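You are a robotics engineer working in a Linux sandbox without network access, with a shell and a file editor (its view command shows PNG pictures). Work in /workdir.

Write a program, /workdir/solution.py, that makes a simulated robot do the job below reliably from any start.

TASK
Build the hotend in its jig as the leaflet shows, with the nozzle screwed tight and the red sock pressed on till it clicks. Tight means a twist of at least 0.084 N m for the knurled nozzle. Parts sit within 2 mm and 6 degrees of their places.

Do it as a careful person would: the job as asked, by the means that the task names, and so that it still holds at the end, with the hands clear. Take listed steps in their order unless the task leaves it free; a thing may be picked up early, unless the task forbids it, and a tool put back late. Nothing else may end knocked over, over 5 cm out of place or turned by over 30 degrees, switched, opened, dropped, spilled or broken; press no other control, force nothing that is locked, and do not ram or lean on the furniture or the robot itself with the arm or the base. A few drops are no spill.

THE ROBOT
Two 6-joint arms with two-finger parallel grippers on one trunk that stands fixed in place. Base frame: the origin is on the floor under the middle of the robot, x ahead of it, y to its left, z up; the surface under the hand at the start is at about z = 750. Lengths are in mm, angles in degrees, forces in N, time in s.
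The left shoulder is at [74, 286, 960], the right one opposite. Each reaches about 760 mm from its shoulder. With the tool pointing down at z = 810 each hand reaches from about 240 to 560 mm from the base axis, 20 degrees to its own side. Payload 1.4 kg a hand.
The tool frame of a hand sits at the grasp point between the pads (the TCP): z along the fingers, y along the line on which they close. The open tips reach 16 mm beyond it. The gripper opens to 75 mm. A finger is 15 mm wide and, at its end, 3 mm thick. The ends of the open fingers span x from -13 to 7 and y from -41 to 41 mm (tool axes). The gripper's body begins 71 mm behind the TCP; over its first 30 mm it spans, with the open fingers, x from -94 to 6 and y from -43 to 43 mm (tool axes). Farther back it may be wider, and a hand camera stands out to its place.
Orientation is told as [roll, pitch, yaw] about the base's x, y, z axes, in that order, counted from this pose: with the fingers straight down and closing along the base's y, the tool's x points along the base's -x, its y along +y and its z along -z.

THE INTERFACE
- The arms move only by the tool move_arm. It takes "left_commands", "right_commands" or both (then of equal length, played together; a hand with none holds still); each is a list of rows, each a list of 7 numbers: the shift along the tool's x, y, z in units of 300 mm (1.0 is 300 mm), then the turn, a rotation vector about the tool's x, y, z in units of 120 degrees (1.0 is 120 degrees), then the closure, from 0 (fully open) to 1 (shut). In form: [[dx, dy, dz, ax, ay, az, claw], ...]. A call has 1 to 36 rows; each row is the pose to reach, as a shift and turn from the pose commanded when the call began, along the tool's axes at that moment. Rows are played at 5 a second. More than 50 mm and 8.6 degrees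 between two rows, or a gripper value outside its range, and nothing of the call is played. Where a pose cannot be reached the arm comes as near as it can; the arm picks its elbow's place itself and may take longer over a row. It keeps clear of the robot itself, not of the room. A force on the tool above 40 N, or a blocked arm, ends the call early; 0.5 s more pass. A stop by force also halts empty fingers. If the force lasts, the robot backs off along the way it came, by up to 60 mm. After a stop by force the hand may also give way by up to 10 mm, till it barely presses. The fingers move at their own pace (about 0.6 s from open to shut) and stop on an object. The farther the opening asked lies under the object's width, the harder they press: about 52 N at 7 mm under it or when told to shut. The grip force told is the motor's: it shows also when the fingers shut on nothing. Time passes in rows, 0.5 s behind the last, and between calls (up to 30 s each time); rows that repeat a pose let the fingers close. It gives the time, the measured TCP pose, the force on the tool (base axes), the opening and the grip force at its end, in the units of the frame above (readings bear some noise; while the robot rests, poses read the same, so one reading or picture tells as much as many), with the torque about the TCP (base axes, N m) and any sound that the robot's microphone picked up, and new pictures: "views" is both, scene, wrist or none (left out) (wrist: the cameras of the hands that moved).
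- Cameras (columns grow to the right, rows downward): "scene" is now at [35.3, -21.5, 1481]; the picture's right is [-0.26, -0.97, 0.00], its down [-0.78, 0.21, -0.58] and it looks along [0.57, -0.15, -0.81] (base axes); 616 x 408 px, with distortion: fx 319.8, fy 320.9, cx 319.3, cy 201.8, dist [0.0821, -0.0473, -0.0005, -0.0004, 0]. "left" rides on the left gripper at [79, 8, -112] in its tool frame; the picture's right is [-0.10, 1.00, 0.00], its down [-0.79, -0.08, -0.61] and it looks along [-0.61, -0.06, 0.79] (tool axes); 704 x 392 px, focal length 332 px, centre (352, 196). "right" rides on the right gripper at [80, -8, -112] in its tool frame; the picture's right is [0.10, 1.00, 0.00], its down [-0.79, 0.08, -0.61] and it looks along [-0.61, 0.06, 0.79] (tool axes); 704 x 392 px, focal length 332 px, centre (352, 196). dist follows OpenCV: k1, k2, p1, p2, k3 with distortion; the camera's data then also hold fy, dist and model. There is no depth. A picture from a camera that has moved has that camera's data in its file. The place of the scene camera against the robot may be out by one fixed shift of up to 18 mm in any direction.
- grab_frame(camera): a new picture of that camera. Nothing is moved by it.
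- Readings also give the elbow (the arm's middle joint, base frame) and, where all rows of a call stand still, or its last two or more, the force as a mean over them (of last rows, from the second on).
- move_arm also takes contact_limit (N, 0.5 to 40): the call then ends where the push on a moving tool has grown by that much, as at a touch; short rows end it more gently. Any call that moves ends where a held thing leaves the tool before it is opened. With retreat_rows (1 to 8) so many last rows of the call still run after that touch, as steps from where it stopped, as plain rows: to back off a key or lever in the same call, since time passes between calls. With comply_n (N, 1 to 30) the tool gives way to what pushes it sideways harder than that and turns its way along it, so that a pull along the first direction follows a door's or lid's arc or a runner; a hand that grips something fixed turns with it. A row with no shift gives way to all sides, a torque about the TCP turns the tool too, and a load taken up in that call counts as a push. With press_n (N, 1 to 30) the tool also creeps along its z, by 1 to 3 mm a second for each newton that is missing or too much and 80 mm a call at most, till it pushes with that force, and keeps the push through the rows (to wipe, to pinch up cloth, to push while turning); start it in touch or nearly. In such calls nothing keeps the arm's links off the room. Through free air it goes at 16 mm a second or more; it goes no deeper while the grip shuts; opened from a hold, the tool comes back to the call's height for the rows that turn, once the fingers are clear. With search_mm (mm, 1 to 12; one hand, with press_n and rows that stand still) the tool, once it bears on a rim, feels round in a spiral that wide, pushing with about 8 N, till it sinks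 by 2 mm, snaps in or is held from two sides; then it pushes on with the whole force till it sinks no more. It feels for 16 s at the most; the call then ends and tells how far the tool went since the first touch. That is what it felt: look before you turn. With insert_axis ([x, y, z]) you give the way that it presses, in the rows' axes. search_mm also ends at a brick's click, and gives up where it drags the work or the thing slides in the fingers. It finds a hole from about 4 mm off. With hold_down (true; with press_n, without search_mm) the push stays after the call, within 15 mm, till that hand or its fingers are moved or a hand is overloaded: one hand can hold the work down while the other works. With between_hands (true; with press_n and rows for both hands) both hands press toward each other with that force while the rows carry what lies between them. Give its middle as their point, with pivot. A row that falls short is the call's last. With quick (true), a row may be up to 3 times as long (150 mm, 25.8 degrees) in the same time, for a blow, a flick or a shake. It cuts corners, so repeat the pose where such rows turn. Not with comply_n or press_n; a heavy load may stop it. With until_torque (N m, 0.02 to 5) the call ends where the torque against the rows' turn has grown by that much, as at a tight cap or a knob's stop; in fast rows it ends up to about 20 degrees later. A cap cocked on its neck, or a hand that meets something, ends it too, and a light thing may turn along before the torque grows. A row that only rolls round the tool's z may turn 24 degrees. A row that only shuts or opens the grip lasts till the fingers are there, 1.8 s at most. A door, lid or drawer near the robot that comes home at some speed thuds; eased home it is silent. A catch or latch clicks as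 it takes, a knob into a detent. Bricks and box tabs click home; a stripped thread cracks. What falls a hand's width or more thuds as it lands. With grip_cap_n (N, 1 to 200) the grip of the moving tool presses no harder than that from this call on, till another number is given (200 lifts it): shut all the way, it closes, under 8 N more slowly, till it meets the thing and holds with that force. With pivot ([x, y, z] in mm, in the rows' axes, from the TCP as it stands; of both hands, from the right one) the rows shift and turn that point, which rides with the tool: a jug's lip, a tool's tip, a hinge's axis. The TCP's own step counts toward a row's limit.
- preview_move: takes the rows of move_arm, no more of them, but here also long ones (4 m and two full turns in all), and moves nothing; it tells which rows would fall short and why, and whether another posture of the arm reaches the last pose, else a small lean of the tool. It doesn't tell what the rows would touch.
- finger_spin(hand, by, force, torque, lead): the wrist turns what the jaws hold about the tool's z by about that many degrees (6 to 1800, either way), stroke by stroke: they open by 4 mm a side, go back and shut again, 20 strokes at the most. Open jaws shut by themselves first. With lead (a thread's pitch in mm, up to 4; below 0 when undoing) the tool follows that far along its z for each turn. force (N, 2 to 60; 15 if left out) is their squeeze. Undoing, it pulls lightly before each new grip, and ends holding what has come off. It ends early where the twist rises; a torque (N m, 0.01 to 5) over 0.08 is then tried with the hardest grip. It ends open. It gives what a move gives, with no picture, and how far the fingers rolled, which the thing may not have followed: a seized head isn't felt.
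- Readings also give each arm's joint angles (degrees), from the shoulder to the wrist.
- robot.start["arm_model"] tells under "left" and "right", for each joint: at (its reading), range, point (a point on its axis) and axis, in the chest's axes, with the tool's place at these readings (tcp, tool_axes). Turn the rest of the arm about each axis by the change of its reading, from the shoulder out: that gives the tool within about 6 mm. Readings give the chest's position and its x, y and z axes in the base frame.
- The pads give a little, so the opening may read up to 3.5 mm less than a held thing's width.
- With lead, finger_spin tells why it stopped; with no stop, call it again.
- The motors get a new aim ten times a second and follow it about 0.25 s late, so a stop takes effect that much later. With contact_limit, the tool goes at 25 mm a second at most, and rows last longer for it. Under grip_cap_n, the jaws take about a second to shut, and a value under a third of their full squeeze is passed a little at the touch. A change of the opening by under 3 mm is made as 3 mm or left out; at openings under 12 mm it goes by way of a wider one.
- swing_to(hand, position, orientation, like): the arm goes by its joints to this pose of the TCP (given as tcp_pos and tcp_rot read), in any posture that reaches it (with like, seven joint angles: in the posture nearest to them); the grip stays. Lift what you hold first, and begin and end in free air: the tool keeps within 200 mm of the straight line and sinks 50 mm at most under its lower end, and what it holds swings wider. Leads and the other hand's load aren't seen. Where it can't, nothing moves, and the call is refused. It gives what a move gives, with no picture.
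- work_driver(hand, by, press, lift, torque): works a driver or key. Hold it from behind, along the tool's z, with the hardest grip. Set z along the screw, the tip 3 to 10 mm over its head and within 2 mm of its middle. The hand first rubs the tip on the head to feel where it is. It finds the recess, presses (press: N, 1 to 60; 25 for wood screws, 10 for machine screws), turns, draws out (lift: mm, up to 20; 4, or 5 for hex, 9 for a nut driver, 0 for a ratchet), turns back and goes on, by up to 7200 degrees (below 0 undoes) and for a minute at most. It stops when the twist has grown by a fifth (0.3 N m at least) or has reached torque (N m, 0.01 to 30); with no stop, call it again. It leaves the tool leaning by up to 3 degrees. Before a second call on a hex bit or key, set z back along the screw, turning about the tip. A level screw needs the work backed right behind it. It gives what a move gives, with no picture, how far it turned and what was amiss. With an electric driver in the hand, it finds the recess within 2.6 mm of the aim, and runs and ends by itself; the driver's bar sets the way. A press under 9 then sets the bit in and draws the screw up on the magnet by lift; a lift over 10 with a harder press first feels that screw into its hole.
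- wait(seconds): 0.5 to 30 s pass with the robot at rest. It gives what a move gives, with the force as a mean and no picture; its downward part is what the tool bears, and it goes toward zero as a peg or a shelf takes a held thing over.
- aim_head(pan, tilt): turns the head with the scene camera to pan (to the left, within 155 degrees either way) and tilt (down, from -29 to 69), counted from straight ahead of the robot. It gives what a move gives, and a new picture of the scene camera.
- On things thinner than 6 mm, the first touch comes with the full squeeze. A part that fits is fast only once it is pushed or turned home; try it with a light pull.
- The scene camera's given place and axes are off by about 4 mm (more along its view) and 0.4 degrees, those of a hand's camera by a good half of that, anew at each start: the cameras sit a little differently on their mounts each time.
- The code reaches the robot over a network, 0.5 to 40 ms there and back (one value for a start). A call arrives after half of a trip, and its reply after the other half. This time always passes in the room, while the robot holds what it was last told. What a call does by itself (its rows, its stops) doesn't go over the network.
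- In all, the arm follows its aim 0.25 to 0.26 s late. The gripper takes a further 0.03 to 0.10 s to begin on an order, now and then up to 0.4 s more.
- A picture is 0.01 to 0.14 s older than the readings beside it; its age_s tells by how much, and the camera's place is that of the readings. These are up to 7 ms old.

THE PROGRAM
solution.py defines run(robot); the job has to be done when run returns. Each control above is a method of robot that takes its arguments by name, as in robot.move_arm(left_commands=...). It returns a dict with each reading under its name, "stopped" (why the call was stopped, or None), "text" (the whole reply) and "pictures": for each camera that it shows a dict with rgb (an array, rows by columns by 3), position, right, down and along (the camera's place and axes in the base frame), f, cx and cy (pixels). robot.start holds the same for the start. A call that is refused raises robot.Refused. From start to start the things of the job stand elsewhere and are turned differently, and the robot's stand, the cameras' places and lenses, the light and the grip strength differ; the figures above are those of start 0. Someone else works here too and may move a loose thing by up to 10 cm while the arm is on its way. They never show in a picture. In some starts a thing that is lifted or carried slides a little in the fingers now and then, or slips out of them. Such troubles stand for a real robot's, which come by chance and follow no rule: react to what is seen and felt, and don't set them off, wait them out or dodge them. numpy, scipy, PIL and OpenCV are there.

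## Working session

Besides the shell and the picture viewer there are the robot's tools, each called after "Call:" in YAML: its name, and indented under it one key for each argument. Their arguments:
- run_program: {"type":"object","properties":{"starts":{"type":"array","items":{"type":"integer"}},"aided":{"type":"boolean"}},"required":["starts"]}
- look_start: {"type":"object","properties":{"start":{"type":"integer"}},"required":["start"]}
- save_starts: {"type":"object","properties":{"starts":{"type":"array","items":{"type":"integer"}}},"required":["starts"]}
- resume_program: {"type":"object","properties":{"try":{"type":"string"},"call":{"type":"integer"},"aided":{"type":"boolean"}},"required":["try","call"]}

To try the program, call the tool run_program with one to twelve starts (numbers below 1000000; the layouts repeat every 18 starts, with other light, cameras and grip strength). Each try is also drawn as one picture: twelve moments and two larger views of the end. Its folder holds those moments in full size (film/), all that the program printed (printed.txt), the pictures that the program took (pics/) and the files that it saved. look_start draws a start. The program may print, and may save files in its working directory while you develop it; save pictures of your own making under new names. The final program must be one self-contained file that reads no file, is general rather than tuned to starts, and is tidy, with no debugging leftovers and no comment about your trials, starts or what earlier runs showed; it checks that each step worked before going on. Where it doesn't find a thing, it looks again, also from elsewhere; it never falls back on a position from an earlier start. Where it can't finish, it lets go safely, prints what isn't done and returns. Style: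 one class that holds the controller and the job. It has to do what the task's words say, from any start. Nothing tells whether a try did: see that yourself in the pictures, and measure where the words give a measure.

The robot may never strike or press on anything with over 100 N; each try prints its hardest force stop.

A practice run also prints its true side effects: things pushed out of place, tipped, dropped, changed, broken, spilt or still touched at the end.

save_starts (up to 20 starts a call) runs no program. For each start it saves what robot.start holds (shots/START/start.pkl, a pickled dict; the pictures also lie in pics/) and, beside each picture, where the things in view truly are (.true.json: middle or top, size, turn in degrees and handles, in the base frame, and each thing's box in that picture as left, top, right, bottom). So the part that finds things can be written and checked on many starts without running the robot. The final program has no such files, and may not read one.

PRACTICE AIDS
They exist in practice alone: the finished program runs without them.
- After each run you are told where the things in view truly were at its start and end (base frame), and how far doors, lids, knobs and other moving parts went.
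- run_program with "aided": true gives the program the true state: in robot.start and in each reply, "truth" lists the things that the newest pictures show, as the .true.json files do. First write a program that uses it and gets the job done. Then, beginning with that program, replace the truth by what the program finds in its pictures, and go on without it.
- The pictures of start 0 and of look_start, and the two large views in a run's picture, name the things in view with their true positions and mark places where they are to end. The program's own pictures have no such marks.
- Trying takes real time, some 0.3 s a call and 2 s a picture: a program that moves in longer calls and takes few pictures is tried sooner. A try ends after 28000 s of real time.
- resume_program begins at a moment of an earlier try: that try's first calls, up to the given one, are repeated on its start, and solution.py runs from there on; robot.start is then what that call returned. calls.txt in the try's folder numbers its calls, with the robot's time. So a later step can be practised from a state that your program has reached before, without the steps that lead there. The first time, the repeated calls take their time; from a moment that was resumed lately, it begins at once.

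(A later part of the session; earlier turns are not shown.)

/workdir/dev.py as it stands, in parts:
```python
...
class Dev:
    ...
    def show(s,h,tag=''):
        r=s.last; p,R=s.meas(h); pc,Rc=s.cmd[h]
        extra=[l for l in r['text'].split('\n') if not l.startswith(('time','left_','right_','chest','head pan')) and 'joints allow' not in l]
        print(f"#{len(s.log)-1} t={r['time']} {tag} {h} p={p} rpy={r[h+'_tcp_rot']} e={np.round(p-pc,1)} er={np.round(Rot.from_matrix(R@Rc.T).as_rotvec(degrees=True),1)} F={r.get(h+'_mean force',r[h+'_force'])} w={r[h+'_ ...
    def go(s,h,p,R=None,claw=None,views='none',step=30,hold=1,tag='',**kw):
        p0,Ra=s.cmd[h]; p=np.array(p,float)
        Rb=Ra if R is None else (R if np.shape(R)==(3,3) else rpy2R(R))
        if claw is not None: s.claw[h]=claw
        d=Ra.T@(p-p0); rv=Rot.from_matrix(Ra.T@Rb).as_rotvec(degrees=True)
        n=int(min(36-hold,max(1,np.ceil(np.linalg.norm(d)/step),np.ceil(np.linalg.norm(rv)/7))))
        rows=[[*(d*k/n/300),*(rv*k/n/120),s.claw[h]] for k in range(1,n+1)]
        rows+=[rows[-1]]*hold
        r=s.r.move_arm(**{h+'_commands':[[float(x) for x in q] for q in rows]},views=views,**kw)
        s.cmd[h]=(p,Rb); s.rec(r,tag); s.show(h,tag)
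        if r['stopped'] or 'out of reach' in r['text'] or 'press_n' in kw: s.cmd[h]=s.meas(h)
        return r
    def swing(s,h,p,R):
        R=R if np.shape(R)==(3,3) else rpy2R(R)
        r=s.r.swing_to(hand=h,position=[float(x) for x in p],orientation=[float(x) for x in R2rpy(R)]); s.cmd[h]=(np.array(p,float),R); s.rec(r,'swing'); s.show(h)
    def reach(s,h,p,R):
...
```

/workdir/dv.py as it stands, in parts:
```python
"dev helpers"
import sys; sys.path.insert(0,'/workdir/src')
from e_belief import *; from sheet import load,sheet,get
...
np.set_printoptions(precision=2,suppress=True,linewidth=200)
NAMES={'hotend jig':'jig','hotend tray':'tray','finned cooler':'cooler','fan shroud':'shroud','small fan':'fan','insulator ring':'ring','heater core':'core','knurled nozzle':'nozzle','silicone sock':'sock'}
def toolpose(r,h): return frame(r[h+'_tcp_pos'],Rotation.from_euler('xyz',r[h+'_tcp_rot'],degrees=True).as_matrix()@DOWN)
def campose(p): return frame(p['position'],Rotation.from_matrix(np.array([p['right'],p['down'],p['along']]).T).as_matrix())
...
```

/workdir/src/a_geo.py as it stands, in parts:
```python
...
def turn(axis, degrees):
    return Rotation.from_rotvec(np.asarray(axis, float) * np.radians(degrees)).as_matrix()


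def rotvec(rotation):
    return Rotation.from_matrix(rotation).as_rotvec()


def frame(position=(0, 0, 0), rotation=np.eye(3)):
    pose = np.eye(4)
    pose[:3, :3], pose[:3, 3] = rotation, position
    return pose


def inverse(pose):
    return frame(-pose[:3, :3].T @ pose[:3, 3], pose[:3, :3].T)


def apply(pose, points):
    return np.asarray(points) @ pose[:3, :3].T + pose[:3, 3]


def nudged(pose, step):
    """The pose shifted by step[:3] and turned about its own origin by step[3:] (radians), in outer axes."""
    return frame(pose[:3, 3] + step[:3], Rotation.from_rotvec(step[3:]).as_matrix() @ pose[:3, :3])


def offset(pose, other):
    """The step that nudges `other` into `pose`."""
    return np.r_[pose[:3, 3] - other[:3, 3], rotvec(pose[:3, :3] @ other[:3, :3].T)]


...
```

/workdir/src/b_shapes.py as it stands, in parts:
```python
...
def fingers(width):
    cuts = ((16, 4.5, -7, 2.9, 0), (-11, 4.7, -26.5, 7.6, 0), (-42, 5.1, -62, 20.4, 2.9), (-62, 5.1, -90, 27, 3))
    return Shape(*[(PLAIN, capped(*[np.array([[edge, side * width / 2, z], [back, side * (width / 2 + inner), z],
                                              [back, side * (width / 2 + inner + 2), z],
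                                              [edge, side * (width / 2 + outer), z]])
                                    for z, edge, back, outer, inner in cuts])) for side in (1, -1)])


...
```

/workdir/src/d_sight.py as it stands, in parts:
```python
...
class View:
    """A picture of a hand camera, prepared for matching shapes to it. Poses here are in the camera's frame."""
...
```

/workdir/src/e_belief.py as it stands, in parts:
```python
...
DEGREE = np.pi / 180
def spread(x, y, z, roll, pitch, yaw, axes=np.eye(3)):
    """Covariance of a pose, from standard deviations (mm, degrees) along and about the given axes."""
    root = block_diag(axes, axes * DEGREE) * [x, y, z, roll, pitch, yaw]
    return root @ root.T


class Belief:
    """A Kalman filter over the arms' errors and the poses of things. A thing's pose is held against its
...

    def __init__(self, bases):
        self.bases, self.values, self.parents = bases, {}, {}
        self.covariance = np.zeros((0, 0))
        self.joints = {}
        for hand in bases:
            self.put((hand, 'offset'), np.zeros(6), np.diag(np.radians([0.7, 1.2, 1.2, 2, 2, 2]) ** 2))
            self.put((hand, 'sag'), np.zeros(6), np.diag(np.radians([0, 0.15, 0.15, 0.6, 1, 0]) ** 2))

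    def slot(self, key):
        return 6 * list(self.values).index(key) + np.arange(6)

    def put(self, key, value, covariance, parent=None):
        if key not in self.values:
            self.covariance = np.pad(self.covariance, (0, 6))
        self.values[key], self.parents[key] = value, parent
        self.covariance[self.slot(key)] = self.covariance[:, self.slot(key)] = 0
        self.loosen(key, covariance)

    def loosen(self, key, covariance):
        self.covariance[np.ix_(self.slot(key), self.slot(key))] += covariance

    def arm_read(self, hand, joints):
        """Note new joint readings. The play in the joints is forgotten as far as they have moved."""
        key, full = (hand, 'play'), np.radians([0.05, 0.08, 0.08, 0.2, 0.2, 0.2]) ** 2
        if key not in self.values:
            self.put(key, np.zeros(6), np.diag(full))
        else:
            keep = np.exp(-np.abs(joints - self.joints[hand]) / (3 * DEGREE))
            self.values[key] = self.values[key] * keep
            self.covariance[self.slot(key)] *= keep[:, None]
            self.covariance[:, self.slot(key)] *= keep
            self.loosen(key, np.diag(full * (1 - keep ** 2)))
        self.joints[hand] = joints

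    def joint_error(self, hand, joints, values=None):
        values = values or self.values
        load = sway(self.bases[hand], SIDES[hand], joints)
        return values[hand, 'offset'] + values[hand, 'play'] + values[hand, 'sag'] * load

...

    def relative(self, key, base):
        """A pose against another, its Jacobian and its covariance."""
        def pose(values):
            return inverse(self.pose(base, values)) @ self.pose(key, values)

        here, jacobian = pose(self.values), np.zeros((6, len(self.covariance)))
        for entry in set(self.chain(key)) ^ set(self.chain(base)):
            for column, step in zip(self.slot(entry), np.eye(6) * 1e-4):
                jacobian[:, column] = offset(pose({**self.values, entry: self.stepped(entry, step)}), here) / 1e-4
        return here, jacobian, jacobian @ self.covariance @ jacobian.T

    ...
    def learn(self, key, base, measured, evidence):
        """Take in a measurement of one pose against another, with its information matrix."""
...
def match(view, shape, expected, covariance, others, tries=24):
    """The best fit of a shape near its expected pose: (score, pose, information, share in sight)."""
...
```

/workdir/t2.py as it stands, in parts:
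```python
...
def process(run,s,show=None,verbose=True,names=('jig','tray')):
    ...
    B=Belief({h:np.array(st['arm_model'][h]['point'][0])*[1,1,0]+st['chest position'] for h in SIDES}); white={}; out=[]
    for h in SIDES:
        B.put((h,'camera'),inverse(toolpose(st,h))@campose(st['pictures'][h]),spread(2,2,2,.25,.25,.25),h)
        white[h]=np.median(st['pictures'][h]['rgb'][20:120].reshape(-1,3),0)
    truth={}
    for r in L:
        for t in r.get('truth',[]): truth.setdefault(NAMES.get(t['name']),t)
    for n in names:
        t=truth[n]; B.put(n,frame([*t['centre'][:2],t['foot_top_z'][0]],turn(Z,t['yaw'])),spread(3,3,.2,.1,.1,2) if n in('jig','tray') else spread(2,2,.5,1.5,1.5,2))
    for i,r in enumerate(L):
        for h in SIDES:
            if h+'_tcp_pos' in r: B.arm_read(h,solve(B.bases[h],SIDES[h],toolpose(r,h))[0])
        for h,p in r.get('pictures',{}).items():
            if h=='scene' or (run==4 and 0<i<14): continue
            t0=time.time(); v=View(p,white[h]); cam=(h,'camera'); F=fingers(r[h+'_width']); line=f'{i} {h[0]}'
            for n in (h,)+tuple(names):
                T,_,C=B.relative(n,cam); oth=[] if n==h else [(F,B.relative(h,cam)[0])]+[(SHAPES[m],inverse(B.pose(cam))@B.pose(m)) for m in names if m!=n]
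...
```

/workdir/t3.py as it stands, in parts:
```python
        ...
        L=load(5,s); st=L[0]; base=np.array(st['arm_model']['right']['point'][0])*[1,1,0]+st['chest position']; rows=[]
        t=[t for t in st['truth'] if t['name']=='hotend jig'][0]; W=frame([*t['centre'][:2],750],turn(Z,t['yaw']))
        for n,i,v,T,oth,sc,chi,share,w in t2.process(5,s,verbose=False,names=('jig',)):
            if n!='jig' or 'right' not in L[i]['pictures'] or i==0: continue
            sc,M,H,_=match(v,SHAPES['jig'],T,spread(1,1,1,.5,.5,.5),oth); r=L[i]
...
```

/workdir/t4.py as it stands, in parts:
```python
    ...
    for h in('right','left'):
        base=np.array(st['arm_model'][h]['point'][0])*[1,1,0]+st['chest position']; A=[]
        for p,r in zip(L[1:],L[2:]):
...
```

```bash
cd /workdir && cat > src/c_arm.py <<'EOF'
from a_geo import *

DOWN = np.diag([-1.0, 1.0, -1.0])
SIDES = {'left': -1, 'right': 1}
JOINT_RANGE = np.radians([[-148, -88, 23, -88, 2, -118], [173, 118, 175, 88, 178, 118]])
SHOULDER_OUT, UPPER_ARM, FOREARM, WRIST_DROP = 20.0, 264.0, np.array([245.0, 0.0, 60.0]), 74.0
TCP_FROM_WRIST = np.array([44.0, 0.0, 166.0])
LINK_WEIGHTS = np.array([12.8, 9.8, 4.4, 3.9, 7.8])
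# How far a joint stays behind its command when it moves up and down, and the slack behind its sensor.
LAG_UP, LAG_DOWN = np.radians([[0.27, 0.6, 0.5, 0.3, 0.33, 0.4], [0.27, 0.9, 0.52, 0.42, 0.35, 0.38]])
SLACK = np.radians([0.12, 0, 0, 0, 0.03, 0.06])


def spins(axis, angles):
    """Rotation matrices about one axis, for angles of any shape (radians)."""
    cross = np.cross(np.eye(3), axis)
    angles = np.asarray(angles)[..., None, None]
    return np.eye(3) + np.sin(angles) * cross + (1 - np.cos(angles)) * (cross @ cross)


def links(hand, joints):
    """The tool's pose, and a point on and the direction of each joint's axis, against the arm's stand."""
    side = SIDES[hand]
    heading = spins(Z, side * joints[0])
    upper, fore, wrist = heading @ spins(Y, np.cumsum(joints[1:4]) - np.radians([0, 90, 180]))
    tool = wrist @ spins(X, -side * (joints[4] - np.pi / 2)) @ spins(Z, -side * joints[5]) @ DOWN
    points = np.cumsum([0 * X, heading @ X * SHOULDER_OUT, upper @ Z * UPPER_ARM, fore @ FOREARM,
                        -wrist @ Z * WRIST_DROP, 0 * X], 0)
    axes = np.array([side * Z, *[heading @ Y] * 3, -side * wrist @ X, side * tool @ Z])
    return frame(points[5] + tool @ TCP_FROM_WRIST, tool), points, axes


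def solve(hand, poses):
    """Joint angles for tool poses against the arm's stand; the elbow comes out straight for those too far off."""
    wrist = poses[..., :3, 3] - poses[..., :3, :3] @ TCP_FROM_WRIST
    heading = np.arctan2(wrist[..., 1], wrist[..., 0])
    rest = spins(Z, -heading) @ poses[..., :3, :3] @ DOWN
    lean = np.arctan2(rest[..., 0, 2], rest[..., 2, 2])
    roll = -np.arcsin(np.clip(rest[..., 1, 2], -1, 1))
    twist = np.arctan2(rest[..., 1, 0], rest[..., 1, 1])
    out = np.hypot(wrist[..., 0], wrist[..., 1]) - SHOULDER_OUT + WRIST_DROP * np.sin(lean)
    up = wrist[..., 2] + WRIST_DROP * np.cos(lean)
    length = np.linalg.norm(FOREARM)
    bend = np.arccos(np.clip((out ** 2 + up ** 2 - UPPER_ARM ** 2 - length ** 2) / (2 * UPPER_ARM * length), -1, 1))
    shoulder = np.arctan2(out, up) - np.arctan2(length * np.sin(bend), UPPER_ARM + length * np.cos(bend))
    elbow = bend + np.arctan2(FOREARM[2], FOREARM[0])
    side = SIDES[hand]
    return np.stack([side * heading, shoulder, elbow, lean + np.pi - shoulder - elbow, np.pi / 2 - side * roll,
                     -side * twist], -1)


def leeway(joints):
    """Degrees left to the nearest end of a joint's range."""
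    return np.degrees(np.minimum(joints - JOINT_RANGE[0], JOINT_RANGE[1] - joints).min(-1))


def gravity_load(hand, joints):
    """The torque (N m) with which the arm's weight loads each joint."""
    tool, points, axes = links(hand, joints)
    centres = np.r_[(points[1:4] + points[2:5]) / 2, points[5:], [apply(tool, [-44, 0, -100])]]
    levers = np.einsum('jmk,jk->jm', np.cross(centres - points[:, None], -Z), axes) / 1000
    return np.triu(levers, -1) @ LINK_WEIGHTS
EOF
python3 - <<'EOF'
s=open('/workdir/src/e_belief.py').read()
a=s.index("    def __init__(self, bases):"); b=s.index("    def slot(")
s=s[:a]+'''    def __init__(self, stands):
        self.values, self.parents, self.covariance = {}, {}, np.zeros((0, 0))
        self.joints, self.slack = {}, dict.fromkeys(stands, np.zeros(6))
        for hand, stand in stands.items():
            self.put((hand, 'stand'), stand, spread(2, 2, 1.5, 0.35, 0.35, 0))
            self.put((hand, 'offset'), np.zeros(6), np.diag(np.radians([0.7, 1.2, 1.2, 2, 2, 2]) ** 2))
            self.put((hand, 'sag'), np.radians([0, 0, -0.1, 1, 0.5, 0]), np.diag(np.radians([0, 0.15, 0.15, 0.5, 1, 0]) ** 2))

'''+s[b:]
s=s.replace("np.radians([0.05, 0.08, 0.08, 0.2, 0.2, 0.2])","np.radians([0.05, 0.08, 0.08, 0.22, 0.22, 0.2])")
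s=s.replace("""            self.loosen(key, np.diag(full * (1 - keep ** 2)))
""","""            self.loosen(key, np.diag(full * (1 - keep ** 2)))
            self.slack[hand] = np.clip(self.slack[hand] + self.joints[hand] - joints, -SLACK, SLACK)
""")
a=s.index("    def joint_error("); b=s.index("    def relative(")
s=s[:a]+'''    def joint_error(self, hand, joints, values):
        return values[hand, 'offset'] + values[hand, 'play'] + values[hand, 'sag'] * gravity_load(hand, joints)

    def joints_for(self, hand, poses):
        """The joint readings (slack aside) at which the tool would truly be at these poses."""
        joints = solve(hand, inverse(self.values[hand, 'stand']) @ poses)
        return joints - self.joint_error(hand, joints if joints.ndim == 1 else self.joints[hand], self.values)

    def pose(self, key, values=None):
        """Where a hand's tool, a camera or a thing truly is."""
        values = values or self.values
        if key is None:
            return np.eye(4)
        if key in SIDES:
            joints = self.joints[key] + self.slack[key] + self.joint_error(key, self.joints[key], values)
            return values[key, 'stand'] @ links(key, joints)[0]
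        return self.pose(self.parents[key], values) @ values[key]

    def chain(self, key):
        if key in SIDES:
            return [(key, error) for error in ('stand', 'offset', 'sag', 'play')]
        return [] if key is None else [key] + self.chain(self.parents[key])

'''+s[b:]
open('/workdir/src/e_belief.py','w').write(s)
EOF
cat > src/g_job.py <<'EOF'
from e_belief import *

BENCH = 750.0
OPENING = 75.0


class Trouble(Exception):
    """A step that did not work out."""


def upright(position, yaw=0.0):
    return frame(position, turn(Z, yaw))


def hand_pose(position, yaw=0.0, pitch=0.0):
    """A tool pose: fingers down, leaned by `pitch` about the closing line, then turned about the vertical."""
    return frame(position, turn(Z, yaw) @ turn(Y, pitch) @ DOWN)


def shifted(pose, shift):
    return frame(pose[:3, 3] + shift, pose[:3, :3])


class Assembler:
    def __init__(self, robot):
        self.robot, start = robot, robot.start
        self.stands = {hand: frame(np.array(start['arm_model'][hand]['point'][0]) * [1, 1, 0] + start['chest position'])
                       for hand in SIDES}
        self.belief = Belief(self.stands)
        self.note(start)
        self.aim = dict(self.belief.joints)
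        self.claw = dict.fromkeys(SIDES, 0.0)
        self.white, self.looks = {}, dict.fromkeys(SIDES, 0)
        for hand in SIDES:
            picture = start['pictures'][hand]
            axes = Rotation.from_matrix(np.array([picture[axis] for axis in ('right', 'down', 'along')]).T).as_matrix()
            mount = inverse(self.reading(hand)) @ frame(picture['position'], axes)
            self.belief.put((hand, 'camera'), mount, spread(2, 2, 2, 0.25, 0.25, 0.25), hand)
            self.white[hand] = np.median(picture['rgb'][20:120].reshape(-1, 3), 0)

    # ---- Moving ----

    def reading(self, hand):
        turned = Rotation.from_euler('xyz', self.reply[hand + '_tcp_rot'], degrees=True).as_matrix()
        return frame(self.reply[hand + '_tcp_pos'], turned @ DOWN)

    def note(self, reply):
        self.reply = reply
        for hand in SIDES:
            self.belief.arm_read(hand, solve(hand, inverse(self.stands[hand]) @ self.reading(hand)))

    def width(self, hand):
        return self.reply[hand + '_width']

    def play(self, hand, aims, width=None, **options):
        """Send joint aims as rows, with more rows between those that lie far apart."""
        if width is not None:
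            self.claw[hand] = float(np.clip(1 - width / OPENING, 0, 1))
        path = [self.aim[hand]]
        for aim in aims:
            step = offset(links(hand, aim)[0], links(hand, path[-1])[0])
            count = int(max(np.linalg.norm(step[:3]) / 30, np.linalg.norm(step[3:]) / (6.5 * DEGREE))) + 1
            path += list(np.linspace(path[-1], aim, count + 1)[1:])
        start = inverse(links(hand, path[0])[0])
        steps = [start @ links(hand, aim)[0] for aim in path[1:]]
        rows = [[*map(float, np.r_[step[:3, 3] / 300, np.degrees(rotvec(step[:3, :3])) / 120]), self.claw[hand]] for step in steps]
        self.note(self.robot.move_arm(**{hand + '_commands': rows}, views='none', **options))
        self.aim[hand] = self.belief.joints[hand] if self.reply['stopped'] else path[-1]

    def aims_along(self, hand, poses):
        """Joint aims that lead the tool through true poses, each joint led by its lag and slack."""
        joints, slack, aim = self.belief.joints[hand], self.belief.slack[hand], self.aim[hand]
        place, aims = joints + slack, []
        for pose in poses:
            wanted = self.belief.joints_for(hand, pose)
            way = wanted - place
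            moves = np.abs(way) > 0.07 * DEGREE
            led = np.where(way > 0, np.maximum(wanted + SLACK + LAG_UP, aim + 0.7 * way),
                           np.minimum(wanted - SLACK - LAG_DOWN, aim + 0.7 * way))
            aim = np.clip(np.where(moves, led, aim), *JOINT_RANGE)
            place = np.where(moves, wanted, place)
            aims.append(aim)
        return aims

    def line(self, hand, goal, pace=12.0, width=None, **options):
        """Lead the tool straight to a true pose, by `pace` mm a row."""
        here = self.belief.pose(hand)
        way = offset(goal, here)
        count = int(np.clip(max(np.linalg.norm(way[:3]), np.linalg.norm(way[3:]) * 150) / pace + 1, 1, 24))
        aims = self.aims_along(hand, [nudged(here, way * k / count) for k in range(1, count + 1)])
        self.play(hand, aims + aims[-1:], width, **options)

    def swing(self, hand, goal):
        """Go to a true pose by the joints, through free air."""
        aim = np.clip(self.belief.joints_for(hand, goal), *JOINT_RANGE)
        pose = self.stands[hand] @ links(hand, aim)[0]
        turned = Rotation.from_matrix(pose[:3, :3] @ DOWN).as_euler('xyz', degrees=True)
        self.note(self.robot.swing_to(hand=hand, position=pose[:3, 3].tolist(), orientation=turned.tolist(),
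                                      like=np.insert(np.degrees(aim), 2, 0).tolist()))
        self.aim[hand] = aim

    def grip(self, hand, width, **options):
        self.play(hand, [self.aim[hand]] * 2, width, **options)

    # ---- Seeing ----

    def look(self, hand):
        view = View(self.robot.grab_frame(camera=hand)['pictures'][hand], self.white[hand])
        view.hand, view.camera, view.fingers = hand, (hand, 'camera'), fingers(self.width(hand))
        return view

    def hiders(self, view, name):
        """The shapes, with their poses against the camera, that may hide a thing."""
        camera = inverse(self.belief.pose(view.camera))
        known = [(SHAPES[other], other) for other in SHAPES if other != name and other in self.belief.values]
        return [(shape, camera @ self.belief.pose(key)) for shape, key in [(view.fingers, view.hand), *known]]

    def track(self, view, name):
        """Look for a thing where it is expected and learn from what is seen. Gives the fit's score."""
        expected, _, covariance = self.belief.relative(name, view.camera)
        shape, others = (view.fingers, []) if name in SIDES else (SHAPES[name], self.hiders(view, name))
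        score, measured, evidence, share = match(view, shape, expected, covariance, others)
        if score > (0.2 if name in SIDES else 0.3):
            self.belief.learn(name, view.camera, measured, evidence)
        return score

    def lookout(self, hand, target, distance=250.0, aside=0.0):
        """A tool pose from which the camera sees a point just short of the fingertips, or None."""
        outward = np.asarray(target) - self.stands[hand][:3, 3]
        for pitch in range(0, -46, -5):
            pose = hand_pose(target, np.degrees(np.arctan2(outward[1], outward[0])) + aside, pitch)
            pose = pose @ frame(-self.belief.values[hand, 'camera'][:3, 3] - turn(Y, -24) @ Z * distance)
            if leeway(self.belief.joints_for(hand, pose)) > 3:
                return pose
        return None
EOF
cat > devjob.py <<'EOF'
"dev subclass: logging, truth"
import sys; sys.path.insert(0,'/workdir/src')
from g_job import *
import pickle,copy,time,traceback
np.set_printoptions(precision=1,suppress=True,linewidth=200)
NAMES={'hotend jig':'jig','hotend tray':'tray','finned cooler':'cooler','fan shroud':'shroud','small fan':'fan','insulator ring':'ring','heater core':'core','knurled nozzle':'nozzle','silicone sock':'sock'}
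def d6(v): return np.r_[v[:3],np.degrees(v[3:])]
class Spy:
    def __init__(s,robot,job):
        s.r,s.job,s.n=robot,job,0; s.start=robot.start; s.Refused=robot.Refused
    def __getattr__(s,name):
        def call(**kw):
            s.n+=1; r=getattr(s.r,name)(**kw); s.job.called(name,kw,r); return r
        return call
class Dev(Assembler):
    def __init__(s,robot):
        s.out=open('log.txt','w'); s.looks_log=[]; s.truth={}; s.t0=time.time(); s.pending=None
        s.take(robot.start); Assembler.__init__(s,Spy(robot,s))
    def say(s,*a): print(*a,file=s.out,flush=True)
    def take(s,r):
        for t in r.get('truth',[]):
            if t['name'] in NAMES: s.truth[NAMES[t['name']]]=t
    def called(s,name,kw,r):
        s.take(r); s.lastr=r
        hand=kw.get('hand') or ('left' if 'left_commands' in kw else 'right' if 'right_commands' in kw else None)
        if hand and 'time' in r: s.pending=(name,hand,{k:v for k,v in kw.items() if k not in('hand','views','position','orientation','like') and 'commands' not in k})
    def note(s,r):
        Assembler.note(s,r)
        if s.pending:
            name,h,kw=s.pending; s.pending=None; T=s.belief.pose(h)
            extra=[l for l in r['text'].split('\n') if not l.startswith(('time','left_','right_','chest','head pan')) and 'joints allow' not in l]
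            s.say(f"#{s.robot.n} t={r['time']:.0f} {name[:5]} {h[0]} {T[:3,3]} ypr={Rotation.from_matrix(T[:3,:3]@DOWN).as_euler('ZYX',degrees=True)} F={np.round(r.get(h+'_mean force',r[h+'_force'])).astype(int)} w={r[h+'_width']} g={r[h+'_finger_force']:.0f}",kw or '',r['stopped'] or '',*extra)
    def look(s,hand):
        v=Assembler.look(s,hand); v.n=s.robot.n; p={k:x for k,x in s.lastr['pictures'][hand].items() if k!='rgb'}
        s.looks_log.append(dict(n=v.n,hand=hand,pic=p,white=s.white[hand],width=s.width(hand),belief=copy.deepcopy(s.belief),truth=dict(s.truth),seen=[NAMES.get(t['name']) for t in s.lastr.get('truth',[])],fits=[]))
        return v
    def track(s,view,name,*a,**k):
        before=s.belief.pose(name); sc=Assembler.track(s,view,name,*a,**k); T=s.belief.pose(name)
        if sc:
            s.looks_log[-1]['fits'].append((name,sc,s.belief.relative(name,view.camera)[0]))
            t=s.truth.get(name); c=apply(T,Z*SHAPES[name].corners[:,2].max()/2) if t else 0
            if name not in SIDES: s.say(f'   #{view.n} {name} {sc:.2f} moved {d6(offset(T,before))}',f"vs truth {c-t['centre']} yaw {np.degrees(np.arctan2(T[1,0],T[0,0])):.1f}/{t['yaw']} tilt {np.degrees(np.arccos(min(1,T[2,2]))):.1f}/{t['tilt']}" if t else '')
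        return sc
    def seed(s,n):
        t=s.truth[n]; s.belief.put(n,frame([*t['centre'][:2],750 if n in('jig','tray') else t['foot_top_z'][0]],turn(Z,t['yaw'])),spread(3,3,.2,.1,.1,2) if n in('jig','tray') else spread(2,2,.7,1.5,1.5,2))
    def save(s):
        pickle.dump(s.looks_log,open('looks.pkl','wb')); print('calls',s.robot.n,'looks',len(s.looks_log),'real %.0f cpu %.0f'%(time.time()-s.t0,time.process_time()))
    def guard(s,f):
        try: f()
        except Exception: s.say(traceback.format_exc()); print(traceback.format_exc()[-400:])
        s.save()
EOF
cat > solution.py <<'EOF'
import sys; sys.path.insert(0,'/workdir')
from devjob import *
def run(robot):
    j=Dev(robot)
    def main():
        for h in SIDES: j.look(h)
        for h in SIDES: j.swing(h,hand_pose([300,-SIDES[h]*300,950]))
        for h,spots in(('right',[('jig',[0,0,20],0),('tray',[120,0,0],0),('tray',[0,0,0],-15)]),('left',[('tray',[-20,0,0],15),('tray',[-130,0,0],0),('tray',[-190,0,0],0)])):
            for k,(n,p,a) in enumerate(spots):
                if n not in j.truth: continue
                t=j.truth[n]; P=apply(upright([*t['centre'][:2],755],t['yaw']),p); T=j.lookout(h,P,250,a)
                if T is None: continue
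                j.swing(h,T); j.grip(h,[0,30,0][k]); v=j.look(h); j.track(v,h)
                for n in('jig','tray'):
                    if n in j.truth and n not in j.belief.values: j.seed(n)
                    if n in j.truth: j.track(v,n)
            j.swing(h,hand_pose([300,-SIDES[h]*300,950]))
    j.guard(main)
EOF
```

```text
(no output)
```

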